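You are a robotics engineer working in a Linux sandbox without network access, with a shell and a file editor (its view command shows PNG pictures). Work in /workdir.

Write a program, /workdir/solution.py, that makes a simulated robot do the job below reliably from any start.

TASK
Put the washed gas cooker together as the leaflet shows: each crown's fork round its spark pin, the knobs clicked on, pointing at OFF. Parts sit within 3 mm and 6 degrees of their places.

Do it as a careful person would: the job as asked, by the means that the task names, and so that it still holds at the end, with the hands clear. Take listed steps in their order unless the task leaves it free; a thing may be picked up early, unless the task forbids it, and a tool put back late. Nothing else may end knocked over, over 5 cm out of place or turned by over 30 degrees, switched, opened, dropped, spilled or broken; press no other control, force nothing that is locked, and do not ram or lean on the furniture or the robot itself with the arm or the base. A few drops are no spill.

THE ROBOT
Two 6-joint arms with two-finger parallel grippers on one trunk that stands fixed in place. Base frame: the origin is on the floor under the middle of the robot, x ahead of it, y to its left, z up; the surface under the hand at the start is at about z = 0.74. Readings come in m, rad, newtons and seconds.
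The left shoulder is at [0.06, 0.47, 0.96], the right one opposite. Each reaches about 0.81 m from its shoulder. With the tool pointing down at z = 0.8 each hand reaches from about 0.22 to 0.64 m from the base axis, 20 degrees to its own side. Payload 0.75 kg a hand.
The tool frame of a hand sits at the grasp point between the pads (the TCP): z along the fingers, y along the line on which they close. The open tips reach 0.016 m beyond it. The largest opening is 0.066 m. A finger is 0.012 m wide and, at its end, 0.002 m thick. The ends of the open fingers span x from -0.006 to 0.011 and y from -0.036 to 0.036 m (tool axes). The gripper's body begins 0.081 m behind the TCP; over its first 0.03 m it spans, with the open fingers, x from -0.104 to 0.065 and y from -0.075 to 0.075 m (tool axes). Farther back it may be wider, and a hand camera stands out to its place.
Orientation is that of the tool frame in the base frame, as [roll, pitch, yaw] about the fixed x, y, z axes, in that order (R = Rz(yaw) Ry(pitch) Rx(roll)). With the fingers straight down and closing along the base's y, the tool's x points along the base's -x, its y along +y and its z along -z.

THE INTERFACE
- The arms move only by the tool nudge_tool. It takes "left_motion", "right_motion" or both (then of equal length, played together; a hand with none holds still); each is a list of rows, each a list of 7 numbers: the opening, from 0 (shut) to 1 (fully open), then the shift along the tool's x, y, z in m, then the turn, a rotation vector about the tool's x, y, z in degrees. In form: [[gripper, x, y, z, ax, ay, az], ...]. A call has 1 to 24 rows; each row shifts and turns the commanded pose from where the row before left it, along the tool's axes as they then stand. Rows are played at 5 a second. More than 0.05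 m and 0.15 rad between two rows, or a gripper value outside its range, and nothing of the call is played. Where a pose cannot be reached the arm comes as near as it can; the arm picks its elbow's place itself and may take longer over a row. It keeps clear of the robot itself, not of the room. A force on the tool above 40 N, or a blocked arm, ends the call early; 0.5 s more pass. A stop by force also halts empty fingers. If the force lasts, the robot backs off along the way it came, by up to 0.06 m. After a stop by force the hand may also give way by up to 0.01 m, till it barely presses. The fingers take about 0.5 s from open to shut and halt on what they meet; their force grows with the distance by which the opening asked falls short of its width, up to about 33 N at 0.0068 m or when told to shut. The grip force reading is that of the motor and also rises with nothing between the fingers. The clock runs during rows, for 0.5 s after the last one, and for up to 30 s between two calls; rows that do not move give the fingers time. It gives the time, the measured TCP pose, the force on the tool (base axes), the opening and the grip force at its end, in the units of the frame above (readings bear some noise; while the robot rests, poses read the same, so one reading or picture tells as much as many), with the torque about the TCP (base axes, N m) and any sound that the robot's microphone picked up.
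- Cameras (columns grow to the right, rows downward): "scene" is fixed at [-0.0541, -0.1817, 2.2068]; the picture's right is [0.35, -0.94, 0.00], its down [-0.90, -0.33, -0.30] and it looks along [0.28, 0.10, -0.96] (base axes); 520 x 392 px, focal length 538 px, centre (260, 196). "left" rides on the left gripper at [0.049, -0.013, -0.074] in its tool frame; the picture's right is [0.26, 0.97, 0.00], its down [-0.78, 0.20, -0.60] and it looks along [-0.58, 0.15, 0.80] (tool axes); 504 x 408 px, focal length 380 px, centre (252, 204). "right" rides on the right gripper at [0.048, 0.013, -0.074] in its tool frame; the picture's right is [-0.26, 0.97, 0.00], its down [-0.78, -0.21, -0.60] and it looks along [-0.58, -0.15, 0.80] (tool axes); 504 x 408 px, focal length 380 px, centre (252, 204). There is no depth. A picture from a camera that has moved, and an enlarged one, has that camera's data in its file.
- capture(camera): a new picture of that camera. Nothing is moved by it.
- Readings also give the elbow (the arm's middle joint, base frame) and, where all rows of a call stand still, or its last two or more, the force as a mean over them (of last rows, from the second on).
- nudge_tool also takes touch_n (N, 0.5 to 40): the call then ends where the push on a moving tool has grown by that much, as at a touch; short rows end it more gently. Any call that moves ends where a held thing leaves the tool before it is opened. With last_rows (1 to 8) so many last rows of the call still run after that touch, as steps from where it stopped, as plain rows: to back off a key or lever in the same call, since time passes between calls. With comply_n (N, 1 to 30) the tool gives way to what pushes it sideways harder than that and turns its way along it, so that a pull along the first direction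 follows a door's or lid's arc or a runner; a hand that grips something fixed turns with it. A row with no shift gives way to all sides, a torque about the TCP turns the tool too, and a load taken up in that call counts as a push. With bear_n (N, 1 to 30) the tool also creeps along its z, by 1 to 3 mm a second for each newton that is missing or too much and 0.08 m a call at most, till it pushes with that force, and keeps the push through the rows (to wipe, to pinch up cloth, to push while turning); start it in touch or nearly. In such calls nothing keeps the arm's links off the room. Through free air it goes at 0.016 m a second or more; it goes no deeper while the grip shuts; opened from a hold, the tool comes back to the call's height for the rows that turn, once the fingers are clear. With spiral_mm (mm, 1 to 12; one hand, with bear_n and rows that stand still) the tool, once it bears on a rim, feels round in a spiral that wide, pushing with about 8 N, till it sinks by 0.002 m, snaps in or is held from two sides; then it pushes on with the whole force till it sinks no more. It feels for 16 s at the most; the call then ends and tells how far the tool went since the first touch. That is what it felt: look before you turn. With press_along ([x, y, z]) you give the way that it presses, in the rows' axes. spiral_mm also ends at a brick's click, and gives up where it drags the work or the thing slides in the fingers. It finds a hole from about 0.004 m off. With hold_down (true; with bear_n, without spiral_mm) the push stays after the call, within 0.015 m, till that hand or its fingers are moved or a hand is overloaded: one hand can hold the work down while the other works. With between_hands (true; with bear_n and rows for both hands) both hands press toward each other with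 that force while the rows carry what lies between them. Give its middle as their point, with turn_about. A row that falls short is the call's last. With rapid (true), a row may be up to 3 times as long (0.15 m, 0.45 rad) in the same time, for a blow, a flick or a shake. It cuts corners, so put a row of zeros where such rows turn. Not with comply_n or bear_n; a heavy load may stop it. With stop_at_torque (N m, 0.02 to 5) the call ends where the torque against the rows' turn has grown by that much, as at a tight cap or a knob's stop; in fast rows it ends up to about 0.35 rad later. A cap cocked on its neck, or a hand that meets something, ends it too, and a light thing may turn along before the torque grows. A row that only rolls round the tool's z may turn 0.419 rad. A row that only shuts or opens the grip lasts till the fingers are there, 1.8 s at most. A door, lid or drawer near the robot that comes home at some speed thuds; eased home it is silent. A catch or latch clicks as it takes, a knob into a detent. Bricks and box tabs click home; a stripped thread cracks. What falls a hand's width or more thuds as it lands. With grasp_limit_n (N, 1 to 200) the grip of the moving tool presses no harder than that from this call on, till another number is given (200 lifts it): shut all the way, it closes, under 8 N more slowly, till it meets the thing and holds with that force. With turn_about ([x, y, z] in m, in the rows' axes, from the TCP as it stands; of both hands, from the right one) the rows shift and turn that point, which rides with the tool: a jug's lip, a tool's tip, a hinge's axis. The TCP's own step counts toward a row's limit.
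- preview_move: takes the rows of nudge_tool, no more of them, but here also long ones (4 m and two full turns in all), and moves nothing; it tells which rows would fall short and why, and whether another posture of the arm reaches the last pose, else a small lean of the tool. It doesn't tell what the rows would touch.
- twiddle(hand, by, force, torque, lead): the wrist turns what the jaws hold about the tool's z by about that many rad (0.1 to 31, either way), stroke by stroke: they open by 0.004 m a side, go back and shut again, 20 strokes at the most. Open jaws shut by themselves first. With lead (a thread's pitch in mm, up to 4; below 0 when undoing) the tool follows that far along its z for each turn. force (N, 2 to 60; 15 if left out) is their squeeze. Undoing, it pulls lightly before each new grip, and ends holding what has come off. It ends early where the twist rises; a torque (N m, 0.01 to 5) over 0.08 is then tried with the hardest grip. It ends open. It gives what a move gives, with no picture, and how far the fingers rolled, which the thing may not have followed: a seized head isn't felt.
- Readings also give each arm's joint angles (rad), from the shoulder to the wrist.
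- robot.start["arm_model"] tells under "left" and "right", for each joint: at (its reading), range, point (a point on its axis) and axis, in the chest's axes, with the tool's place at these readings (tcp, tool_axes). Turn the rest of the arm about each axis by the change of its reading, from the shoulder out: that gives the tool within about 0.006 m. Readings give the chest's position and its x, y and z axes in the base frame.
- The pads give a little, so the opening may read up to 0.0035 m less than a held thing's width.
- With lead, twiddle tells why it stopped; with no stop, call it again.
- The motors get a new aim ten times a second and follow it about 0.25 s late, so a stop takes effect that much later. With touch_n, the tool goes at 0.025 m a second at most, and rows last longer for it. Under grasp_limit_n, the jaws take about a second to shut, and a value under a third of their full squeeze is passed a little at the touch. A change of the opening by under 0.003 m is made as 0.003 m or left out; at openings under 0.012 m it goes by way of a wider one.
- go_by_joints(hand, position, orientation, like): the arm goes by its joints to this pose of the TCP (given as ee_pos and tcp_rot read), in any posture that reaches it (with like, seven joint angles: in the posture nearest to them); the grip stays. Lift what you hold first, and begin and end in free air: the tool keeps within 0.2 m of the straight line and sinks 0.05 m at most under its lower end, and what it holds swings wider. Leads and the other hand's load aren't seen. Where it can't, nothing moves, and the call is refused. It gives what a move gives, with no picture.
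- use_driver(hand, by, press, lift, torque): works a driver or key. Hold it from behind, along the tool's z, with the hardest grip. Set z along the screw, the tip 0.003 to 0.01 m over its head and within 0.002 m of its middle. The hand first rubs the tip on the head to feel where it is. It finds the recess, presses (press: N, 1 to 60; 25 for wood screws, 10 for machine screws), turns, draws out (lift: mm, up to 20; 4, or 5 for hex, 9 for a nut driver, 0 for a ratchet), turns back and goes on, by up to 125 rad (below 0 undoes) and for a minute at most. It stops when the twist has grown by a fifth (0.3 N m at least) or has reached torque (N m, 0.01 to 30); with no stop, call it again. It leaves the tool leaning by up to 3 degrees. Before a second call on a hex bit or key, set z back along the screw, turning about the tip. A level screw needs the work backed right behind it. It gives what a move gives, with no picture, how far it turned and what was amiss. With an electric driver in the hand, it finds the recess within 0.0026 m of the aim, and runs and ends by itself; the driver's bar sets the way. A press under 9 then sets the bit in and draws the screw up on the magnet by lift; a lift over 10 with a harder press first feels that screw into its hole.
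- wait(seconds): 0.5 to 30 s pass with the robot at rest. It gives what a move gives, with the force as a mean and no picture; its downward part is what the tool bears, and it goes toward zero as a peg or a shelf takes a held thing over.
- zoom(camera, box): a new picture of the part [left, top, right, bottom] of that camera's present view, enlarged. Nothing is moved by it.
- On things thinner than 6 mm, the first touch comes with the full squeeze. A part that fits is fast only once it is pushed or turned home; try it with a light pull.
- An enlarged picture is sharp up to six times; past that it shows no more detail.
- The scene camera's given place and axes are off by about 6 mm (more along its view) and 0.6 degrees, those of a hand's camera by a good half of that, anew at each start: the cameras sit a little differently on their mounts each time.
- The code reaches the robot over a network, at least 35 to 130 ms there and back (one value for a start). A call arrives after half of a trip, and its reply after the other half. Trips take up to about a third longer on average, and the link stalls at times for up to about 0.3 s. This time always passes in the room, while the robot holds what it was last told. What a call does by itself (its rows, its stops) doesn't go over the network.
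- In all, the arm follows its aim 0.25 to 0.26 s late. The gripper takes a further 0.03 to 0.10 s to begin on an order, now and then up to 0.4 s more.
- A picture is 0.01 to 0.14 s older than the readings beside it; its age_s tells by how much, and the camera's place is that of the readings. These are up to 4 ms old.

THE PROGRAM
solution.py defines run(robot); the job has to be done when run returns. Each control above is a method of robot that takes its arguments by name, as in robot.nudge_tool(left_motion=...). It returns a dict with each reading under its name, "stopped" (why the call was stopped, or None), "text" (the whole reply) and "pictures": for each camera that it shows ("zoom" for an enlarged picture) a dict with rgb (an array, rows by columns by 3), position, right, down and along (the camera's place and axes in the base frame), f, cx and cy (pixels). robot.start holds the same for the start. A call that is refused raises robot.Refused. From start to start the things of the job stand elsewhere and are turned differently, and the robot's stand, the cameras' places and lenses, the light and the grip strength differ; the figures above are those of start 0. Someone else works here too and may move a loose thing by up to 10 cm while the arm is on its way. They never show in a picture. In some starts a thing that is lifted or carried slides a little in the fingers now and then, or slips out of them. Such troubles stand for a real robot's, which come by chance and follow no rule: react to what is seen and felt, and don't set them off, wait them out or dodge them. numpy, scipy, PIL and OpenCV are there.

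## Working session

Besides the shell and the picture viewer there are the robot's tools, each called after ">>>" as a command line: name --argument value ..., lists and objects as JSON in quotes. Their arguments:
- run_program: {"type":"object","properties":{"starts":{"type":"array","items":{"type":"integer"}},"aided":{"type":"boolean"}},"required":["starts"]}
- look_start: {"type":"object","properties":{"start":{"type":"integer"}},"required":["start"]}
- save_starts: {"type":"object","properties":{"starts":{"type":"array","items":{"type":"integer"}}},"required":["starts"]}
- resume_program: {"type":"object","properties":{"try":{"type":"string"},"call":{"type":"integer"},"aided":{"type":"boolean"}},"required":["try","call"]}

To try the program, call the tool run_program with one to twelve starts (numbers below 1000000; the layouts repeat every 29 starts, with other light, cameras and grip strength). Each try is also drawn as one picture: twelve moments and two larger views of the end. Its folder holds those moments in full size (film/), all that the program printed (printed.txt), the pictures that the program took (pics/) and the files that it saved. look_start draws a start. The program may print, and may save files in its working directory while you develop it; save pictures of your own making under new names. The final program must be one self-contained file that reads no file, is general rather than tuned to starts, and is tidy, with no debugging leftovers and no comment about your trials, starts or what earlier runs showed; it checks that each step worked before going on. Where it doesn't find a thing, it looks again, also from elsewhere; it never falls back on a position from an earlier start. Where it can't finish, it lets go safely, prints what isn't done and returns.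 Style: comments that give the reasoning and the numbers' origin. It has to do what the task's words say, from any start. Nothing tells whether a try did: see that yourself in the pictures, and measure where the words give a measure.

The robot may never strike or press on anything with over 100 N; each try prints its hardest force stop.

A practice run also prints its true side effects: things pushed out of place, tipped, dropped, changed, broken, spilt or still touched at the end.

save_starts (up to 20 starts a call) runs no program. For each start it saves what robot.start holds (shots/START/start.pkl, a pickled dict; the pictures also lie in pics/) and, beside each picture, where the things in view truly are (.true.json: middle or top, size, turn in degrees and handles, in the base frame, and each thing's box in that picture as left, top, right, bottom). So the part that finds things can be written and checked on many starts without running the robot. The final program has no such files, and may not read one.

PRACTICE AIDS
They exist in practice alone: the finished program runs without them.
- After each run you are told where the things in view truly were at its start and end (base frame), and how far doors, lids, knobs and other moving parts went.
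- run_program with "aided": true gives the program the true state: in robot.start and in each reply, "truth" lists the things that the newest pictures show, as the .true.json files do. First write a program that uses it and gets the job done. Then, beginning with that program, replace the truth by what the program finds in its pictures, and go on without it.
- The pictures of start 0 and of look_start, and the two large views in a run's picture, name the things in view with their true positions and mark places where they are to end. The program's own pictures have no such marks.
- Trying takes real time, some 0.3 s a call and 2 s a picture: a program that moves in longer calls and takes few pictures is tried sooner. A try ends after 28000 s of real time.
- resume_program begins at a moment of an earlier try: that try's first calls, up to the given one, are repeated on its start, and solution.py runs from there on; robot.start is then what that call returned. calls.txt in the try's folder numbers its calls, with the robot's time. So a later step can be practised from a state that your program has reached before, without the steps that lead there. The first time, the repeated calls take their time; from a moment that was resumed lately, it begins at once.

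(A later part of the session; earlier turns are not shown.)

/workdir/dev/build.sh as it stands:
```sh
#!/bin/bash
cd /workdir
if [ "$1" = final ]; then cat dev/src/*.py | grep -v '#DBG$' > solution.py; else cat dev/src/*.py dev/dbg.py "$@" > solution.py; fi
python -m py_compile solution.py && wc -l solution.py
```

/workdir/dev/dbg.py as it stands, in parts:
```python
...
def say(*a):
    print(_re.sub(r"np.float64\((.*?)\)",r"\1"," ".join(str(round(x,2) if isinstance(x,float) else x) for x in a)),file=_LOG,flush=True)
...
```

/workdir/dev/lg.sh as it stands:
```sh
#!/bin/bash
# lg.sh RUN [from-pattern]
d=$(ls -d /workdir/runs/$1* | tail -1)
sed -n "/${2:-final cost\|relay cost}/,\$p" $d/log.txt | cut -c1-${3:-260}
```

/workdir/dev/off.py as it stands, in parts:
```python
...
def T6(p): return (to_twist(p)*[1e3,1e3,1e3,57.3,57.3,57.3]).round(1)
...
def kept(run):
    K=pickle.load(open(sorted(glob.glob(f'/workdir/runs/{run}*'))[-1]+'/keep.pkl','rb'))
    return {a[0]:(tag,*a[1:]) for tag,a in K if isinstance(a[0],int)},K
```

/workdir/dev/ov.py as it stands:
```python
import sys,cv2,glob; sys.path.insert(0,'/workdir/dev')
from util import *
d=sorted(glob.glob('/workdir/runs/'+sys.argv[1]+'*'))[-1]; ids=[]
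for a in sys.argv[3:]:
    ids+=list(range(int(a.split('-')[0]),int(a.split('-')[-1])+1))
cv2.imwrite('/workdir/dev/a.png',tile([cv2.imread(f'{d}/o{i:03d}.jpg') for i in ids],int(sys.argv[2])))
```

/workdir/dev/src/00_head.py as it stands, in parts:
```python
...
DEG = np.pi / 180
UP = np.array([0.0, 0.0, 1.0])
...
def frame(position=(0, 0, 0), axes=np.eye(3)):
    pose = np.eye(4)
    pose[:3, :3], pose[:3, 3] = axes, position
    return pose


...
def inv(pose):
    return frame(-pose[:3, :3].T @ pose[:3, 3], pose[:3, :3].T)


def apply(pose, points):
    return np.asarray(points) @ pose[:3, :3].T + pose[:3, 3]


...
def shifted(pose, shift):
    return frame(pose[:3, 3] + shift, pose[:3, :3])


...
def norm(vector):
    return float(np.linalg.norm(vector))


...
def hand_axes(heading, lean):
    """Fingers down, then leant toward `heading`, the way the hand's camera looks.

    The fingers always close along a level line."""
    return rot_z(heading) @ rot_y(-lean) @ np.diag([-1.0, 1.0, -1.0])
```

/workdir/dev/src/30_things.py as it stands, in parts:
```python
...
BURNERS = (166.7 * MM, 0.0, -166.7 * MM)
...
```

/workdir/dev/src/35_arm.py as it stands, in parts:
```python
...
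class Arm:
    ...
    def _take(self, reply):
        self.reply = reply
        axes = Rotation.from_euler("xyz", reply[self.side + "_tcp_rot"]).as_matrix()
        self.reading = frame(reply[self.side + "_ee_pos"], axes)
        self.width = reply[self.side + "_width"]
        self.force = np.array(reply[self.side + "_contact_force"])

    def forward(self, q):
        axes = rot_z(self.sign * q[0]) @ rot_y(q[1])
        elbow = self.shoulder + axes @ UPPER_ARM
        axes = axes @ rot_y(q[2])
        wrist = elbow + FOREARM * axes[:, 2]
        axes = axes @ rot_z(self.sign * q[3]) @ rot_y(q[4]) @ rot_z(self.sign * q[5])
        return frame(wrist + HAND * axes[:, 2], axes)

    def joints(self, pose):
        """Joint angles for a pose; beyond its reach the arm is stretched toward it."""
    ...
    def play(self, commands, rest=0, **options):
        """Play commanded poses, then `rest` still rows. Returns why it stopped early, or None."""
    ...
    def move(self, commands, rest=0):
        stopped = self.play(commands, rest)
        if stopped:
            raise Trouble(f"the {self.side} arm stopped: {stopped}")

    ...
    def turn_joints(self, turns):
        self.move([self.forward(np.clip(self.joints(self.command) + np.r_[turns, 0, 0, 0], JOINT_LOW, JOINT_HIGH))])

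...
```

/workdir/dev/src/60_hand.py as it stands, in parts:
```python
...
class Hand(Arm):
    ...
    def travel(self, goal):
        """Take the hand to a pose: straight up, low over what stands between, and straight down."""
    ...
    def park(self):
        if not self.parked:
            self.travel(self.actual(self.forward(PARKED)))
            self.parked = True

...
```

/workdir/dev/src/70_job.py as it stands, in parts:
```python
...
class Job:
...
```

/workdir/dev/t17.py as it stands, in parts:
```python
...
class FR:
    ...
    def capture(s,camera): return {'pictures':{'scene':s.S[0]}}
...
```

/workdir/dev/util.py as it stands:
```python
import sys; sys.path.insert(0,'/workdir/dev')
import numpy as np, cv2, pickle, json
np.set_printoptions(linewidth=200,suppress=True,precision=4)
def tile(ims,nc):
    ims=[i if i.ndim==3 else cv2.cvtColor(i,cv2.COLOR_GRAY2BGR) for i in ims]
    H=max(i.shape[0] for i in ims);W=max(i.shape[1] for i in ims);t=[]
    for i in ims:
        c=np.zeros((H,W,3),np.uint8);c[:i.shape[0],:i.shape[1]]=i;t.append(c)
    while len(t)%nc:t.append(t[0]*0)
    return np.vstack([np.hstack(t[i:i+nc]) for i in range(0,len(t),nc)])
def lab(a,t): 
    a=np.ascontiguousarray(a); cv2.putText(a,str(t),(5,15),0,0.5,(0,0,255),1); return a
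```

```bash
cd /workdir; dev/lg.sh 015 "" 170 | grep -v "^  File\|^    [a-z~]*[.(~]" | awk '/^    lower/{l=l" |"substr($0,10); next} {if(l){print "    lo" substr(l,1,330); l=""}; print}' | grep -v " cooker \| held " | head -120
```

```text
small crown left final cost 0.1 lean 0 grip 0 t=37
  [10/c82] find small crown share 0.59 hits 246 [ 0.  -2.5  0.9 -0.3 -0.2 -4.3]
    lo | [ 3.2 -1.4 10. ] [-12.4   3.1   2.6] | [ 2.5 -1.   7.5] [-9.5  2.3  3.2] | [ 2.3 -1.1  5. ] [1.3 0.  4. ] | [-0.1 -1.5 -1.7] [-9.3  2.1  2.3]
  at grasp [ 0.3 -1.6  1.7 -0.7  1.2  0.7] tip [-0.1 -1.5 -1.7]
  width 40.3 42.0
  hover [ 1.3 -2.4 17.2 -0.9 -0.1  0.1]
    lo | [-0.7 -1.2  9.1] [-5.1  6.6  1. ] | [-1.9  0.   4.3] [-8.2  8.4  1. ] | [-1.1 -1.   4.2] [-3.7  3.   5.1] | [-1.4 -0.6  4. ] [-1.4  2.6 10.8] | [-1.2 -0.7  3.9] [-9.6 11.  12.6] | [-1.2 -0.7  3.9] [-8.5  8.  14.5] | [-0.9 -0.9  3.7] [ 1.6 -1.1 24.9] | [-1.  -0.9  3.7] [-7.6  7.2 19.5]
  mouth 3.7 [-1.  -0.9  9.7  0.1  0.8  0.1]
  spiral _elbow: [0.053, -0.5459, 1.2561]
left joints allow a turn about the tool's z of: [1.571, -4.538]
the left tool went since the first touch: [0.0037, 0.0009, -0.0084]
chest position: [-0.0, 0.0001, 0.9601]
chest axes: [[1.0, 0.0, 0.0001], [0.0, 1.0, 0.0], [-0.0001, 0.0, 1.0]]
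    sink [2.  0.7 1.8 1.8 2.3 0.3] [ 0.8 -1.5  3. ]
    sink [2.  0.7 1.8 1.8 2.3 0.3] [-0.4  1.6  3.6]
    sink [2.  0.7 1.7 1.8 2.3 0.3] [-1.   1.3  7.8]
  [18/c127] check small crown share 0.58 hits 241 [-1.2 -0.5 -0.6 -1.2 -2.3  0.2]
  OFF SEAT [ 1.6  0.2  0.4  0.7 -0.5] 0.5
medium crown left relay cost 3.1 lean 15 grip 0 t=160
  [20/c129] find medium crown share 0.61 hits 265 [-1.8 -0.6 -1.6 -0.1 -0.4  0.2]
    lo | [ 4.7 -1.4 11.7] [-12.1   5.1   3.6] | [ 2.6 -0.2  5.7] [-12.5   4.7   3.9] | [1.8 0.3 1.1] [-20.1   7.6   3.7] | [ 1.9  0.2 -0.8] [-19.6   7.5   3.3]
  at grasp [-1.9  0.4  1.3 -0.4  1.   0.2] tip [ 1.9  0.2 -0.8]
  width 48.8 50.0
    lo | [ 0.5 -0.2 11.3] [  5.4 -10.4  -1.2] | [-0.1 -0.3 11.3] [ 4.  -7.  -0.9] | [-0.5  0.3 11.2] [ 3.3 -4.4  0.3] | [-0.8  1.  10.8] [-3.9  9.1  0.3] | [-0.5  0.9 10.5] [-1.8  3.9  2.6] | [-2.   1.3  7.6] [-1.4  2.8  3.2] | [-2.7  3.5  1.2] [-6.  10.8  0.5] | [-2.8  3.4  1. ] [-1.8  4.9  3.4]
  [23/c155] find medium crown share 0.52 hits 224 [-0.1  1.  -0.3  0.4  0.8  0.1]
medium crown right final cost 0.1 lean 0 grip 0 t=96
  [24/c158] find medium crown share 0.56 hits 208 [-3.4  1.3  0.8  0.2 -0.2 -1.1]
    lo | [ 1.1  4.8 12.4] [ 0.8 -1.  -4.9] | [ 1.1  5.2 12.7] [-1.9 -4.4 -3.9] | [ 0.8  5.5 12.7] [ 0.4  0.  -1.3] | [ 0.7  5.8 13.1] [ -7.1 -14.2  -2.3] | [ 1.2  6.4 13.2] [ -4.5 -14.6   0.4] | [ 1.4  5.7 11.6] [ -4.9 -12.5   0.3] | [1.2 4.8 6.8] [-3.7 -9.4  2. ] | [0.4 4.3 4.5] [-0.3 -2.7  2.8]
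  at grasp [-3.1 -3.  -4.5 -0.1  0.1  0. ] tip [0.4 4.3 4.5]
  width 48.4 50.0
  hover [ 1.8  1.5 17.4  0.2 -0.3 -0.1]
    lo | [ 1.4  1.8 11.4] [3.4 4.5 0.4] | [ 1.   1.4 11.5] [-2.9 -3.7  0.9] | [ 1.   1.4 11.4] [0.6 1.4 2.6] | [ 1.2  0.9 10.9] [ 0.8 -0.2  3.8] | [-0.7 -0.8  3. ] [-14.1 -17.3  -0.6] | [-0.7 -0.7  2.6] [-4.9 -5.3  1.7] | [-0.8 -0.7  0.8] [-4.1 -4.3  3. ] | [-0.8 -0.7  0.3] [-3.  -2.7  3.4]
  mouth 0.29 [-0.8 -0.7  6.3 -0.8  0.7 -0.1]
    sink [-0.2 -0.3  2.8 -0.8  0.6 -0. ] [-0.2  1.5  3.1]
    sink [-0.3 -0.4  1.9 -0.9  0.6 -0. ] [-2.1 -2.6  8.2]
    sink [-0.   0.1  1.8 -0.8  0.4 -0. ] [ 6.7  8.7 14.2]
  [32/c226] check medium crown share 0.56 hits 200 [ 0.7  0.  -1.   1.4 -1.6  0.8]
  OFF SEAT [ 2.6  1.9  0.9  0.7 -1. ] 1.25
medium crown right final cost 0.0 lean 0 grip 0 t=262
  [34/c228] find medium crown share 0.49 hits 188 [ 0.7  0.   0.  -0.3  0.5 -0.7]
    lo | [ 3.2  2.6 11.1] [-6.2 -8.4  2.2] | [3.2 2.9 5.7] [-14.1 -18.2  -0.3] | [3.6 3.8 5. ] [4.1 4.4 4.3] | [2.1 3.3 1.3] [-0.5 -2.1  2.8] | [ 2.   2.6 -0.1] [3.9 6.  4.9]
  at grasp [-3.5  0.7  0.2  0.   1.1  0.3] tip [ 2.   2.6 -0.1]
  width 48.4 50.0
  hover [ 1.1  1.3 15.8  0.3 -0.2  0.3]
    lo | [-0.1  0.   6.6] [14.  18.7 -1.5] | [-0.2 -0.6  7.4] [-4.9 -6.7 -2.9] | [-0.1 -0.5  7.5] [-0.8  2.1 -0.9] | [-0.  -0.4  7.6] [ -9.8 -13.6  -0.9] | [0.8 0.5 8.7] [-5.6 -7.1  2.4] | [ 0.5 -0.7  4.9] [ -7.5 -11.    1.7] | [ 0.3 -1.   2.1] [-6.  -6.8  1.7] | [ 0.5 -0.9  0.5] [1.4 1.8 3.8]
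  mouth 0.52 [ 0.5 -0.9  6.5 -0.3  0.3 -0.1]
    sink [ 0.  -0.5  4.4 -0.3  0.4 -0.1] [2.6 5.  5.3]
    sink [ 0.2 -0.5  1.5 -0.3  0.4 -0.1] [0.1 0.1 9.4]
    sink [ 0.2 -0.5  1.5 -0.3  0.4 -0.1] [-0.6  2.1 11.2]
  [42/c264] check medium crown share 0.53 hits 182 [ 0.3  0.6 -0.8  0.3 -1.2 -0.2]
  OFF SEAT [ 0.3  0.   0.6  0.3 -0.9] -0.5
large crown left final cost 3.0 lean 25 grip 0 t=200
  [44/c267] find large crown share 0.61 hits 248 [ 2.4  1.3 -1.   0.1 -0.   0.6]
    lo | [ 2.2 -2.1 10.8] [12.6 -8.8 -5.3] | [ 2.8 -2.4 14.4] [ 3.4 -1.9 -2.4] | [ 3.  -2.6 14.6] [-7.9  6.2  0.1] | [ 3.4 -3.5 16.1] [0.5 0.2 1.7] | [ 3.6 -3.6 16.2] [-14.6  11.4   0.6] | [ 3.3 -3.6 15.6] [ 5.3 -4.5  2.1] | [ 2.5 -2.  13. ] [-9.8  6.8  4.2] | [ 2.7 -1.9 10.2] [ 4.7 -3.9  3.2]
  at grasp [-7.3  0.5 -7.8  0.2  0.   0. ] tip [ 2.7 -1.9 10.2]
  width 56.9 58.0
  hover [ 3.3 -0.6 15.8  0.4  0.5  0.3]
    lo | [ 3.2 -1.5  7.6] [-4.   1.3  3.1] | [ 2.2 -1.4  4.3] [-4.   2.2  3.2] | [ 2.3 -1.3  4.1] [-8.9  3.2  7.9] | [ 2.7 -1.5  3.3] [-11.2   5.   12.8] | [ 3.7 -2.1  3.5] [-1.9  3.4 17.5] | [ 3.7 -2.2  3.4] [-10.    3.4  18.6] | [ 4.  -2.3  3.2] [-12.3   5.3  21.7] | [ 4.1 -2.5  3.2] [-9.1  7.  26.4]
  mouth 3.16 [ 4.1 -2.5  9.2  0.5  1.   0.5]
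  spiral w: [0.052, -0.5431, 1.2571]
left joints allow a turn about the tool's z of: [1.745, -4.189]
the left tool went since the first touch: [-0.0019, 0.0047, -0.0089]
chest position: [-0.0, 0.0, 0.9601]
chest axes: [[1.0, 0.0, 0.0002], [0.0, 1.0, 0.0001], [-0.0002, -0.0001, 1.0]]
  [52/c314] check large crown share 0.59 hits 237 [ 0.  -0.1  0.5  0.5 -3.2  3.5]
  OFF SEAT [ 0.3  1.   0.6 -0.2  0.2] 3.4
small cap left final cost 1.2 lean 20 grip 0 t=361
  [54/c316] find small cap share 0.90 hits 72 [ 3.8  4.2 -4.1 -0.2 -0.6  0. ]
    lo | [ 4.6 -2.7 11.3] [-5.1  3.3  2.5] | [ 4.9 -2.7 11.2] [ 4.8 -2.   3.2] | [ 3.9 -2.   8.4] [-2.5  0.9  4.3] | [ 0.9 -0.5  1.1] [-11.3   6.2   3.9] | [ 0.7 -0.7  0.3] [ 6.  -3.6  3.7]
  at grasp [-1.3 -0.5  0.1 -0.3  1.2  0.3] tip [ 0.7 -0.7  0.3]
  width 41.4 43.0
  hover [ 2.2 -0.4 12.8 -0.2  0.3  0.1]
    lo | [ 2.6 -1.8  7.9] [-1.9  3.2  3.5] | [ 2.5 -0.4  3.2] [-4.1  4.2  3.5] | [ 2.6 -0.4  2.4] [-5.6  5.2  6.4] | [ 2.5 -0.4  2.3] [-8.7  9.   6.5] | [ 2.6 -0.4  2.2] [-2.   2.3 10.1] | [ 2.6 -0.3  2.1] [-8.8 10.6  9.7] | [ 2.7 -0.3  2.1] [-3.1  4.9 14.6] | [ 1.9  1.  -3.4] [-4.5  6.4  8.7]
  mouth -3.41 [ 1.5  1.6  0.1  0.8  1.4 -0.1]
  [62/c357] check small cap share 0.93 hits 75 [ 1.  -1.   0.2 -1.  -1.8 -0. ]
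  OFF SEAT [ 1.5  0.6 -0.6 -0.2 -0.5] 0.0
medium cap left final cost 0.8 lean 15 grip 0 t=400
  [64/c359] find medium cap share 0.83 hits 67 [ 3.7  4.6 -4.1 -0.  -0.6 -0. ]
    lo | [ 3.9 -2.   9.6] [-12.5   7.3   2.8] | [ 4.4 -2.3  7.7] [ 2.8 -1.9  4. ] | [ 1.8 -0.7  1.5] [-10.    6.1   3.2] | [ 1.6 -0.6  0. ] [-12.4   8.1   4.3]
  at grasp [-2.   0.1  0.5 -0.1  1.   0. ] tip [ 1.6 -0.6  0. ]
  width 49.5 51.0
  hover [ 2.2 -0.8 14.4 -0.2 -0.2 -0.2]
    lo | [ 1.7 -2.1 11. ] [-8.3 13.2 -0.5] | [ 0.6 -1.9  7.6] [-12.8  19.4  -0.5] | [ 0.7 -2.4  5. ] [-11.   16.7  -0.4] | [ 0.2 -2.   2.8] [-13.5  19.9  -0.3] | [ 1.3 -2.6  2.5] [  9.6 -15.   11.4] | [ 0.7 -2.2  2.6] [-10.5  16.    2.6] | [ 0.1 -1.5  1.9] [-1.5  2.4  6.6] | [ 0.6 -1.8  1.8] [-3.6  4.8 10.5]
  mouth 1.83 [ 1.4 -1.3  5.3  0.   0.4 -0.2]
    sink [ 1.6 -1.4  5.2  0.   0.4 -0.2] [  7.3 -11.7  14.9]
    sink [ 1.5 -1.4  5.2 -0.   0.3 -0.2] [-3.3  3.4 16.3]
    sink [ 1.6 -1.7  1.2 -0.1  0.3 -0.3] [ 5.9 -8.4 18.9]
  [72/c401] check medium cap share 0.90 hits 72 [-2.3  0.7 -1.5 -0.1 -0.9  0. ]
  OFF SEAT [-2.1 -0.  -0.5 -0.5 -0.6] 0.0
large cap right relay cost 4.6 lean 28 grip 0 t=302
  [74/c404] find large cap share 0.56 hits 45 [ 0.2 -1.7 -0.5  1.7 -0.   0. ]
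    lo | [3.4 1.3 9.7] [-19.8 -15.5   3.6] | [3.6 1.5 9.4] [-4.1 -3.1  2.8] | [3.  1.1 7.3] [3.2 1.6 3.8] | [1.1 0.  0.2] [-15.2 -10.6   3.5]
  at grasp [-1.  -0.7  0.3 -0.3  0.4 -0. ] tip [1.1 0.  0.2]
  width 57.8 59.0
Traceback (most recent call last):
<run_path>.Trouble: the right arm stopped: it fell short

calls 414 real 393
```

```bash
cd /workdir; cat > dev/e10.py <<'EOF'
def _run(robot):
    job=Job(robot); job.park(); h=job.hands[0]
    R=hand_axes(-.7,15*DEG); P=frame(h.shoulder*[1,1,0]+[.45,-.38,.93],R); h.travel(shifted(P,UP*.04)); h.move([shifted(P,UP*z) for z in(.03,.02,.01,0)])
    q0=h.joints(h.command)
    def show(t):
        q=np.delete(np.array(h.reply['left_joint angles']),2) if 0 else h.joints(h.reading)
        say(t,f"{h.reply['time']:.1f}",'cmd',(h.joints(h.command)-q0)[:3]*1e3,'read',((q-q0)*1e3),h.force)
    show('start')
    for k in range(3): h._take(robot.wait(seconds=1)); show('wait')
    for k in range(8): h.turn_joints((0,.004,0)); show('sh+')
    for k in range(2): h._take(robot.wait(seconds=1)); show('wait')
    for k in range(6): h.turn_joints((0,-.012,0)); show('sh-')
    for k in range(2): h._take(robot.wait(seconds=1)); show('wait')
    for k in range(6): h.turn_joints((0,.012,0)); show('sh+')
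    for k in range(5): h.turn_joints((0,0,.004)); show('el+')
    for k in range(8): h.turn_joints((0,0,-.004)); show('el-')
    for k in range(4): h.turn_joints((.003,0,0)); show('wa+')
    for k in range(5): h.turn_joints((-.003,0,0)); show('wa-')
    for k in range(5):
        q=h.joints(h.command); h.move([h.forward(q+[0,.002*j,0,0,0,0]) for j in(1,2,3,4)],rest=2); show('ramp+')
EOF
dev/build.sh dev/e10.py
```

```text
1468 solution.py
```

>>> run_program --starts '[3]' --aided true

```text
start 3: the program ran to its end; ended at 66 s after 58 calls; force stops 0; side effects: none; picture: runs/016_start3/film.png
truly, at the start (base frame, m): table-top gas cooker middle [0.392, 0.108, 0.781], turned -90.0 degrees; large flame crown middle [0.591, 0.053, 0.75], turned -73.0 degrees; large flame cap middle [0.613, -0.086, 0.746], turned -177.0 degrees; round pot support middle [0.365, 0.467, 0.763], turned 176.0 degrees; small flame crown middle [0.582, 0.348, 0.75], turned 63.0 degrees; small flame cap middle [0.638, 0.17, 0.746], turned -71.0 degrees; round pot support middle [0.56, 0.509, 0.763], turned 132.0 degrees; medium flame crown middle [0.645, 0.249, 0.75], turned 115.0 degrees; medium flame cap middle [0.562, 0.163, 0.746], turned -105.0 degrees; round pot support middle [0.346, -0.352, 0.763], turned -12.0 degrees; gas knob middle [0.462, -0.224, 0.753], turned 86.0 degrees; gas knob middle [0.385, -0.212, 0.753], turned -45.0 degrees; gas knob middle [0.59, -0.211, 0.753], turned -145.0 degrees
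truly, at the end (base frame, m): table-top gas cooker middle [0.392, 0.108, 0.781], turned -90.0 degrees; large flame crown middle [0.591, 0.053, 0.75], turned -73.0 degrees; large flame cap middle [0.613, -0.086, 0.746], turned -177.0 degrees; round pot support middle [0.365, 0.467, 0.763], turned 176.0 degrees; small flame crown middle [0.582, 0.348, 0.75], turned 63.0 degrees; small flame cap middle [0.638, 0.17, 0.746], turned -71.0 degrees; round pot support middle [0.56, 0.509, 0.763], turned 132.0 degrees; medium flame crown middle [0.645, 0.249, 0.75], turned 115.0 degrees; medium flame cap middle [0.562, 0.163, 0.746], turned -105.0 degrees; round pot support middle [0.346, -0.352, 0.763], turned -12.0 degrees; gas knob middle [0.462, -0.224, 0.753], turned 86.0 degrees; gas knob middle [0.385, -0.212, 0.753], turned -45.0 degrees; gas knob middle [0.59, -0.211, 0.753], turned -145.0 degrees; leaflet middle [0.814, 0.154, 0.873], turned -89.0 degrees
```

```bash
cd /workdir; cat runs/016*/log.txt | tr -s ' '
```

```text
start 14.5 cmd [0. 0. 0.] read [ 0.6 -9.2 -8.4 2. 10.4 -1.6] [ 0.9 -1.2 4.7]
wait 16.0 cmd [0. 0. 0.] read [ 0.4 -7.3 -8.7 2. 10.8 -1.8] [ 0.5 -1.4 3.5]
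wait 17.5 cmd [0. 0. 0.] read [ 0.4 -8.4 -4.7 2. 7.9 -1.8] [-0.6 -0.7 4.1]
wait 19.1 cmd [0. 0. 0.] read [-0. -6.6 -6.2 2.1 9.7 -2.3] [-1. 0.8 3.4]
sh+ 19.8 cmd [0. 4. 0.] read [-0.1 -3.6 -8.4 2.2 5.9 -2.4] [-0.1 0. 4.9]
sh+ 20.6 cmd [0. 8. 0.] read [ 0.5 6.5 -9.3 2. 13.5 -1.8] [-15.5 13. -3.6]
sh+ 21.3 cmd [ 0. 12. 0.] read [ 0.4 7.6 -12.2 2. 9.4 -1.8] [-1.2 -0.2 3.2]
sh+ 22.1 cmd [ 0. 16. 0.] read [ 0.5 9.6 -14. 2. 8.2 -1.7] [ 1.6 -1.8 5.3]
sh+ 22.8 cmd [ 0. 20. 0.] read [ 0.3 16.8 -9. 2. 11. -1.9] [-6.6 6.1 0.9]
sh+ 23.6 cmd [ 0. 24. 0.] read [ 0.4 17.1 0.1 2. -0.5 -1.9] [ 3.8 -3.4 4.3]
sh+ 24.4 cmd [ 0. 28. 0.] read [ 0.8 21. -0.8 -0.9 2.6 -2.4] [-8.4 7. -0.6]
sh+ 25.2 cmd [ 0. 32. 0.] read [ 0.5 21.3 2.6 2. 0.8 -1.8] [-7.5 6.8 0.9]
wait 26.7 cmd [ 0. 32. 0.] read [ 0.5 23.8 -1.6 2. 4.5 -1.8] [-7.2 6.4 0.3]
wait 28.3 cmd [ 0. 32. 0.] read [ 0.5 24. -1.1 2. 4. -1.8] [-7.6 5.6 0.9]
sh- 29.1 cmd [ 0. 20. 0.] read [ 0.4 24.1 -4.1 2. 11.9 -1.9] [-12.8 10.4 -2.9]
sh- 29.8 cmd [0. 8. 0.] read [ 0.4 24.7 -8.2 2. 10.3 -1.8] [-5.7 5. -2.5]
sh- 30.6 cmd [ 0. -4. 0.] read [ 0.5 23.6 -6.9 -0.3 8.1 -1. ] [11.9 -9.8 1.2]
sh- 31.3 cmd [ 0. -16. 0.] read [ 0.5 22.2 -5. 2. 5.6 -1.8] [ 17.7 -15.1 0.2]
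sh- 32.2 cmd [ 0. -28. -0.] read [ 0.4 11.7 -4.9 -0.3 7.1 -1.1] [ 14.8 -13.6 -1.5]
sh- 32.9 cmd [ 0. -40. 0.] read [-0.3 0.7 -5. 4.3 4. -3.3] [ 14. -12.5 0.1]
wait 34.5 cmd [ 0. -40. 0.] read [-0.4 0.3 -5.5 4.4 5. -3.4] [ 12.7 -11.8 -0.3]
wait 36.0 cmd [ 0. -40. 0.] read [-0.1 -1. -3.8 4.3 2.6 -3.1] [ 12.4 -11.5 -1.7]
sh+ 36.8 cmd [ 0. -28. 0.] read [ 0. -1. -0.6 -0. -0.7 -1.5] [10.4 -8.8 0.2]
sh+ 37.5 cmd [ 0. -16. 0.] read [-0.7 -1.7 2. 4.5 1.5 -3.7] [ 1. -1.4 -3. ]
sh+ 38.3 cmd [ 0. -4. -0.] read [ 0.5 -1.5 8.7 -0.3 -3.4 -0.9] [ 7.7 -6.9 2.4]
sh+ 39.0 cmd [0. 8. 0.] read [ 0.1 1.5 0.1 2.1 7.2 -2.2] [-14.5 12.5 -2.2]
sh+ 39.8 cmd [ 0. 20. -0.] read [ 0.1 16.5 -3.8 -0.2 8.1 -1.3] [-12.7 12.8 -2.3]
sh+ 40.5 cmd [ 0. 32. -0.] read [ 0.7 21.6 -3.2 2. 0.5 -1.6] [ 1.7 -0.9 4.8]
el+ 41.3 cmd [ 0. 32. 4.] read [ 0.3 29.7 -3.1 2.1 8.2 -2. ] [-9.5 7.3 0.3]
el+ 42.0 cmd [ 0. 32. 8.] read [ 0.2 31.4 -3.1 2.1 4.5 -2. ] [ 2. -3.2 3.6]
el+ 42.8 cmd [ 0. 32. 12.] read [-0.1 31.6 0.6 0.9 4.6 -2. ] [-4.6 4.2 0.2]
el+ 43.7 cmd [ 0. 32. 16.] read [ 0.5 32.5 5.8 -0.3 1.5 -0.9] [ 2.3 -2.1 4.1]
el+ 44.5 cmd [ 0. 32. 20.] read [ 0.1 31.7 7.7 -0.2 4.4 -1.3] [-5. 4.6 0.7]
el- 45.2 cmd [ 0. 32. 16.] read [-0. 33.2 4.7 1.1 10.9 -1.9] [-14.2 12.7 -2.1]
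el- 46.0 cmd [ 0. 32. 12.] read [-0.1 33.4 3.6 1.1 11.8 -2.1] [-13.4 11.2 -2.6]
el- 46.7 cmd [ 0. 32. 8.] read [-0.6 36. -7.6 1. 16.4 -2.5] [-12.8 11. -2.5]
el- 47.6 cmd [ 0. 32. 4.] read [ -0.2 39.1 -11.5 4.3 7.2 -3.2] [ 3.1 -2.8 2.7]
el- 48.4 cmd [ 0. 32. 0.] read [ 0.2 38.9 -10.9 3.1 9.8 -2.4] [-6.7 5.7 -1.1]
el- 49.1 cmd [ 0. 32. -4.] read [ 0.1 39.8 -12.7 1. 9.7 -1.8] [ 1.5 -1.6 2.2]
el- 49.9 cmd [ 0. 32. -8.] read [ -0.1 40.1 -13.6 1.1 10.3 -2. ] [-12. 10.2 -4. ]
el- 50.6 cmd [ 0. 32. -12.] read [ -0.5 39. -20.2 4.1 9.1 -2.5] [-12.5 9.7 -3. ]
wa+ 51.4 cmd [ 3. 32. -12.] read [ -0.5 40.2 -23.4 4.1 11. -2.4] [ 0.6 -0.7 1.2]
wa+ 52.1 cmd [ 6. 32. -12.] read [ 2.1 39.3 -21.5 3.7 10. -0.7] [ 1.8 -1.5 2.5]
wa+ 52.9 cmd [ 9. 32. -12.] read [ 7.4 40.9 -13. 1.5 -0.1 0.2] [ 8.4 -6.1 2.8]
wa+ 53.6 cmd [ 12. 32. -12.] read [ 9.4 41. -12.1 1.5 -1.1 0.3] [ 3.4 -1.9 0.3]
wa- 54.4 cmd [ 9. 32. -12.] read [ 9.2 40.3 -10.9 2.1 -1.6 -2. ] [-2.1 0.4 0. ]
wa- 55.1 cmd [ 6. 32. -12.] read [ 7.7 41.4 -12.9 0.3 -0.7 -3. ] [-7.1 5.3 -2. ]
wa- 55.9 cmd [ 3. 32. -12.] read [ 5.6 40.2 -24.8 0.1 16.4 -2.9] [-13.7 11.8 -3.6]
wa- 56.6 cmd [ 0. 32. -12.] read [ 3.4 39.3 -23.2 0.2 15.6 -3.2] [-11.1 10.3 -2.5]
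wa- 57.4 cmd [ -3. 32. -12.] read [ -0.2 41. -19.5 2.2 4.3 -2.5] [ 5.4 -5.5 3.2]
ramp+ 59.1 cmd [ -3. 40. -12.] read [ -1.9 41.8 -20.7 3.7 6.7 -0.8] [-5.9 3.6 1.1]
ramp+ 60.9 cmd [ -3. 48. -12.] read [ -2.4 43.9 -20.5 -0.4 4.4 -0.8] [-3.2 4.6 2.1]
ramp+ 62.6 cmd [ -3. 56. -12.] read [ -2.4 52.1 -18.1 0.9 7.8 -1.3] [-4.1 4. 1.9]
ramp+ 64.4 cmd [ -3. 64. -12.] read [ -2.1 53.6 -10.9 0.4 -4.9 0.1] [ 1.3 -1.6 3.8]
ramp+ 66.2 cmd [ -3. 72. -12.] read [ -1.8 61.6 -12.6 -0.5 3.8 -0.2] [-3.6 3. 2.9]
calls 58 real 30
```

```bash
cd /workdir; cat > dev/e10.py <<'EOF'
def _run(robot):
    job=Job(robot); job.park(); h=job.hands[0]
    R=hand_axes(-.7,15*DEG); P=frame(h.shoulder*[1,1,0]+[.45,-.38,.93],R); h.travel(shifted(P,UP*.04)); h.move([shifted(P,UP*z) for z in(.03,.02,.01,0)])
    q0=h.joints(h.command); P0=h.command; ref=[]
    say('q0',np.round(q0*1e3),np.round(np.array(h.reply['left_joint angles'])*1e3))
    def show(t,pic=True):
        s=''
        if pic:
            r=robot.capture(camera='left'); g=cv2.cvtColor(np.asarray(r['pictures']['left']['rgb']),cv2.COLOR_RGB2GRAY)[0:128,188:316].astype(np.float32)
            if not ref: ref.append(g)
            s=np.array(cv2.phaseCorrelate(ref[0].copy(),g.copy(),cv2.createHanningWindow((128,128),cv2.CV_32F))[0])
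            if 'left_ee_pos' in r: h._take(r)
        q=np.delete(np.array(h.reply['left_joint angles']),2)
        say(t,f"{h.reply['time']:.1f}",'cmd',(h.joints(h.command)-q0)[:3]*1e3,'enc',np.round((q-q0)*1e3),'ik',((h.joints(h.reading)-q0)*1e3)[1:3],'pos',(h.reading[:3,3]-P0[:3,3])*1e3,'px',s)
    show('start')
    for k in range(6): show('cap')
    for k in range(4): h._take(robot.wait(seconds=2)); show('wait')
    for k in range(5): h.play([],rest=1); show('still')
    for k in range(8): h.turn_joints((0,.004,0)); show('sh+')
EOF
dev/build.sh dev/e10.py
```

```text
1467 solution.py
```

>>> run_program --starts '[3]' --aided true

```text
start 3: the program ran to its end; ended at 36 s after 45 calls; force stops 0; side effects: none; picture: runs/017_start3/film.png
truly, at the start (base frame, m): table-top gas cooker middle [0.392, 0.108, 0.781], turned -90.0 degrees; large flame crown middle [0.591, 0.053, 0.75], turned -73.0 degrees; large flame cap middle [0.613, -0.086, 0.746], turned -177.0 degrees; round pot support middle [0.365, 0.467, 0.763], turned 176.0 degrees; small flame crown middle [0.582, 0.348, 0.75], turned 63.0 degrees; small flame cap middle [0.638, 0.17, 0.746], turned -71.0 degrees; round pot support middle [0.56, 0.509, 0.763], turned 132.0 degrees; medium flame crown middle [0.645, 0.249, 0.75], turned 115.0 degrees; medium flame cap middle [0.562, 0.163, 0.746], turned -105.0 degrees; round pot support middle [0.346, -0.352, 0.763], turned -12.0 degrees; gas knob middle [0.462, -0.224, 0.753], turned 86.0 degrees; gas knob middle [0.385, -0.212, 0.753], turned -45.0 degrees; gas knob middle [0.59, -0.211, 0.753], turned -145.0 degrees
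truly, at the end (base frame, m): table-top gas cooker middle [0.392, 0.108, 0.781], turned -90.0 degrees; large flame crown middle [0.591, 0.053, 0.75], turned -73.0 degrees; large flame cap middle [0.613, -0.086, 0.746], turned -177.0 degrees; round pot support middle [0.365, 0.467, 0.763], turned 176.0 degrees; small flame cap middle [0.638, 0.17, 0.746], turned -71.0 degrees; round pot support middle [0.56, 0.509, 0.763], turned 132.0 degrees; medium flame crown middle [0.645, 0.249, 0.75], turned 115.0 degrees; medium flame cap middle [0.562, 0.163, 0.746], turned -105.0 degrees; round pot support middle [0.346, -0.352, 0.763], turned -12.0 degrees; gas knob middle [0.462, -0.224, 0.753], turned 86.0 degrees; gas knob middle [0.385, -0.212, 0.753], turned -45.0 degrees; gas knob middle [0.59, -0.211, 0.753], turned -145.0 degrees; leaflet middle [0.814, 0.154, 0.873], turned -89.0 degrees
```

```bash
cd /workdir; cat runs/017*/log.txt | tr -s ' '
```

```text
q0 [ 701. 697. 969. -0. 1214. 1.] [ 702. 695. 0. 949. 2. 1232. -3.]
start 14.4 cmd [0. 0. 0.] enc [ 1. -2. -20. 2. 18. -4.] ik [ -4.7 -16.1] pos [-0.1 -0.5 7.5] px [-0. -0.]
cap 14.4 cmd [0. 0. 0.] enc [ 1. -2. -20. 2. 18. -4.] ik [ -4.7 -16.1] pos [-0.1 -0.5 7.5] px [0. 0.1]
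cap 14.4 cmd [0. 0. 0.] enc [ 1. -2. -20. 2. 18. -4.] ik [ -4.7 -16.1] pos [-0.1 -0.5 7.5] px [0. 0.2]
cap 14.4 cmd [0. 0. 0.] enc [ 1. -2. -20. 2. 18. -4.] ik [ -4.7 -16.1] pos [-0.1 -0.5 7.5] px [0. 0.2]
cap 14.4 cmd [0. 0. 0.] enc [ 1. -2. -20. 2. 18. -4.] ik [ -4.7 -16.1] pos [-0.1 -0.5 7.5] px [0. 0.2]
cap 14.4 cmd [0. 0. 0.] enc [ 1. -2. -20. 2. 18. -4.] ik [ -4.7 -16.1] pos [-0.1 -0.5 7.5] px [0. 0.3]
cap 14.4 cmd [0. 0. 0.] enc [ 1. -2. -20. 2. 18. -4.] ik [ -4.7 -16.1] pos [-0.1 -0.5 7.5] px [-0. 0.4]
wait 17.5 cmd [0. 0. 0.] enc [ 1. -1. -18. 2. 16. -4.] ik [ -4. -12.9] pos [-0.2 -0.4 6.1] px [-0.4 2. ]
wait 20.1 cmd [0. 0. 0.] enc [ 1. -1. -16. 2. 16. -4.] ik [ -2.8 -13. ] pos [-0.2 -0.1 5.4] px [-0.7 3.4]
wait 22.7 cmd [0. 0. 0.] enc [ -1. 1. -14. 2. 16. -4.] ik [ -1.2 -14.8] pos [-0.3 -0.1 5. ] px [-0.9 4.4]
wait 25.3 cmd [0. 0. 0.] enc [ -1. 1. -14. 2. 16. -4.] ik [ -0.9 -12.8] pos [-0.2 0. 4.2] px [-1. 5.3]
still 26.1 cmd [0. 0. 0.] enc [ -1. 1. -14. 2. 16. -4.] ik [ -0.8 -12.3] pos [-0.2 0. 4. ] px [-1.1 5.5]
still 26.9 cmd [0. 0. 0.] enc [ -1. 1. -14. 2. 16. -4.] ik [ -0.8 -12. ] pos [-0.2 0. 3.9] px [-1.2 5.7]
still 27.7 cmd [0. 0. 0.] enc [ -1. 1. -14. 2. 16. -4.] ik [ 1.1 -15. ] pos [-0.2 0. 3.7] px [-1.2 6. ]
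still 28.6 cmd [0. 0. 0.] enc [ -1. 1. -14. 2. 16. -4.] ik [ -0.4 -11. ] pos [-0.4 0.3 3.3] px [-1.2 6.1]
still 29.4 cmd [0. 0. 0.] enc [ -1. 3. -14. 2. 16. -4.] ik [ -0.3 -10.8] pos [-0.4 0.3 3.2] px [-1.2 6.4]
sh+ 30.1 cmd [0. 4. 0.] enc [ -1. 3. -11. 2. 11. -4.] ik [ 0.3 -7.9] pos [-0.1 0. 2.1] px [-1. 5.9]
sh+ 31.0 cmd [0. 8. 0.] enc [-1. 3. 0. 2. -1. -4.] ik [1.2 3.2] pos [-0.4 -0.1 -1.7] px [-0.9 9.9]
sh+ 31.9 cmd [ 0. 12. 0.] enc [-1. 5. 0. 3. 2. -4.] ik [2.9 3.7] pos [-1. 0.3 -3. ] px [-0.6 13.2]
sh+ 32.7 cmd [ 0. 16. 0.] enc [ 1. 10. -6. 2. 8. -4.] ik [ 8.9 -4.6] pos [-0.6 0.4 -4. ] px [-1.9 14.7]
sh+ 33.5 cmd [ 0. 20. 0.] enc [ 1. 13. -6. 3. 8. -4.] ik [9.9 0.7] pos [-1.2 0.3 -6.2] px [-1. 17.5]
sh+ 34.3 cmd [ 0. 24. 0.] enc [ 1. 20. -4. 2. 6. -4.] ik [18.2 -0.2] pos [ -0.9 0.7 -10.8] px [-2.7 23.1]
sh+ 35.1 cmd [ 0. 28. 0.] enc [ 1. 24. -6. 3. 6. -4.] ik [20.9 0.1] pos [ -1.4 0.7 -12.5] px [-1.8 25.2]
sh+ 35.9 cmd [ 0. 32. 0.] enc [-1. 26. -6. 3. 2. -4.] ik [22.2 -1.7] pos [ -0.8 -0.2 -12.5] px [-1.2 23.7]
calls 45 real 22
```

```bash
cd /workdir; dev/lg.sh 015 "" 170 | grep " cooker " | cut -c1-90 | paste - - | column -t | tr -s ' '; python dev/ov.py 015 3 17 19 31 33 51 73
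```

```text
bash: column: command not found
```

View /workdir/dev/a.png

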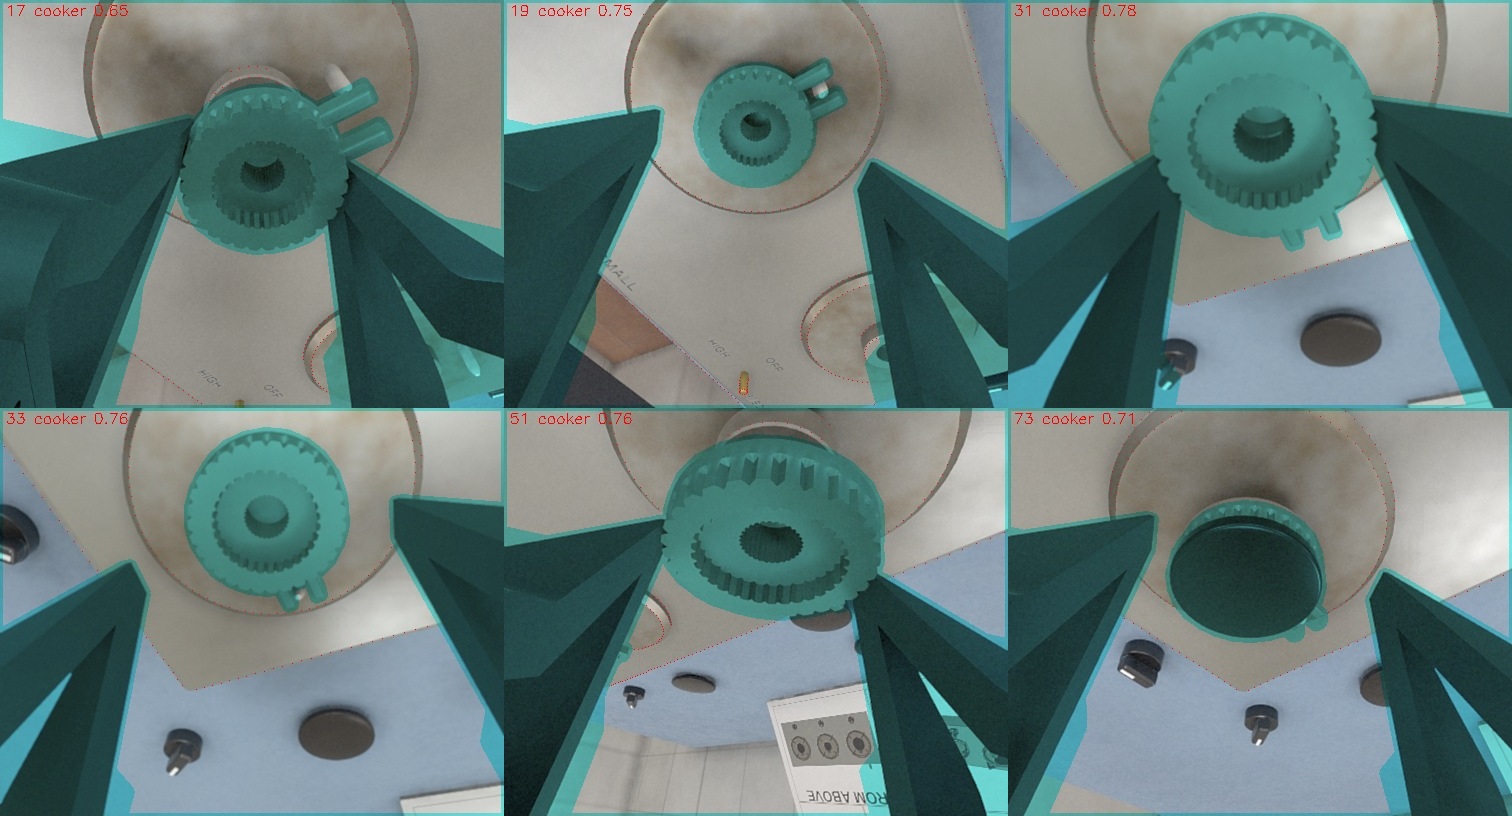

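```bash
cd /workdir; cat > dev/t21.py <<'EOF'
from off import *
N,K=kept(sys.argv[1]); prev=None
for k in sorted(N):
    tag,name,pose,prior,d,tr=N[k]
    if tag in('held','check'): prev=N[k]; continue
    if tag!='cooker': continue
    s=''
    if prev[0]=='check':
        pc=inv(pose)@d['camera']@inv(prev[4]['camera'])@prev[2]; y=min(BURNERS,key=lambda y:abs(y-pc[1,3]))
        s=f"{prev[1]} at {T6(pc)[:3]-[0,y*1e3,0]} innov {T6(inv(prev[4]['camera'])@d['camera'])}"
        c=[t for t in tr if 'cooker' in t['name']][0]; p=min([t for t in tr if t['name']==prev[1]],key=lambda t:norm(np.array(t['centre'])-prev[2][:3,3]))
        s+=f" truth {(np.array(p['centre'])-c['centre'])*1e3} {p['yaw']}"
        print(k,s)
    else: print(k,T6(inv(prior)@pose)[3:],(apply(pose,[0,0,0])-apply(prior,[0,0,0])).round(4)*1e3,end=' | ')
EOF
python dev/t21.py 015
```

```text
13 [ 0.1 -0.1  0.1] [ 0.1 -0.9 -0.5] | 15 [-0.1  0.3  0. ] [ 0.2 -0.4 -0.3] | 17 [-0.   0.3 -0. ] [ 0.  -0.2 -0.2] | Traceback (most recent call last):
  File "/workdir/dev/t21.py", line 11, in <module>
    c=[t for t in tr if 'cooker' in t['name']][0]; p=min([t for t in tr if t['name']==prev[1]],key=lambda t:norm(np.array(t['centre'])-prev[2][:3,3]))
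                                                     ~~~^^^^^^^^^^^^^^^^^^^^^^^^^^^^^^^^^^^^^^^^^^^^^^^^^^^^^^^^^^^^^^^^^^^^^^^^^^^^^^^^^^^^^^^^^^^^^^
ValueError: min() iterable argument is empty
```

```bash
cd /workdir; sed -i 's/^        c=\[t for t in tr.*/        pass/; s/^        s+=f" truth.*/        s+=str([(t["name"][:9],t["centre"]) for t in tr if "cooker" in t["name"] or t["name"]==prev[1]])/' dev/t21.py; python dev/t21.py 015
```

```text
13 [ 0.1 -0.1  0.1] [ 0.1 -0.9 -0.5] | 15 [-0.1  0.3  0. ] [ 0.2 -0.4 -0.3] | 17 [-0.   0.3 -0. ] [ 0.  -0.2 -0.2] | 19 small crown at [ 0.7 -0.1  7.7] innov [-0.3  0.8  0.6  0.2  0.3  0.1][('table-top', [0.392, 0.108, 0.781])]
27 [ 0.4 -0.2 -0.2] [ 1.2 -0.   0.9] | 29 [ 0.5 -0.3 -0.1] [1.2 0.  1.2] | 31 [ 0.2 -0.3 -0.2] [1.2 0.2 0.4] | 33 medium crown at [ 0.6 -0.1  7.5] innov [-0.5  0.6  0.5  0.1  0.4  0.1][('table-top', [0.392, 0.108, 0.781])]
37 [-0.1 -0.   0.2] [-0.4  0.3 -0.7] | 39 [-0.1 -0.   0.2] [-0.5  0.5 -0.5] | 41 [-0.2 -0.   0.2] [-0.5  0.1 -0.6] | 43 medium crown at [1.  0.4 7. ] innov [-0.2 -0.   0.6 -0.1  0.2 -0. ][('table-top', [0.392, 0.108, 0.781])]
47 [ 0.1 -0.1  0.1] [ 0.5  0.5 -0.4] | 49 [ 0.1 -0.   0. ] [ 0.2  0.4 -0.2] | 51 [0.1 0.1 0. ] [ 0.7  0.2 -0.5] | 53 large crown at [0.  1.3 7.8] innov [ 0.1 -0.3  0.1 -0.   0.   0. ][('table-top', [0.392, 0.108, 0.781])]
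57 [-0.  0. -0.] [ 0.3 -0.5  0.1] | 59 [ 0.   0.1 -0. ] [ 0.1 -0.5  0.1] | 61 [0.  0.1 0. ] [ 0.5 -0.6  0.2] | 63 small cap at [ 0.6 -1.3 20.8] innov [-0.5 -0.1  0.1  0.   0.1  0. ][('table-top', [0.392, 0.108, 0.781])]
67 [ 0.1 -0.4 -0.2] [ 0.7 -0.9  1. ] | 69 [0.1 0.  0.2] [-0.6 -0.5  0.8] | 71 [0.1 0.  0.2] [-0.5 -0.6  0.2] | 73 medium cap at [ 0.2 -0.3 20.6] innov [-0.8 -0.1  0.8 -0.1  0.1 -0.1][('table-top', [0.392, 0.108, 0.781])]
```

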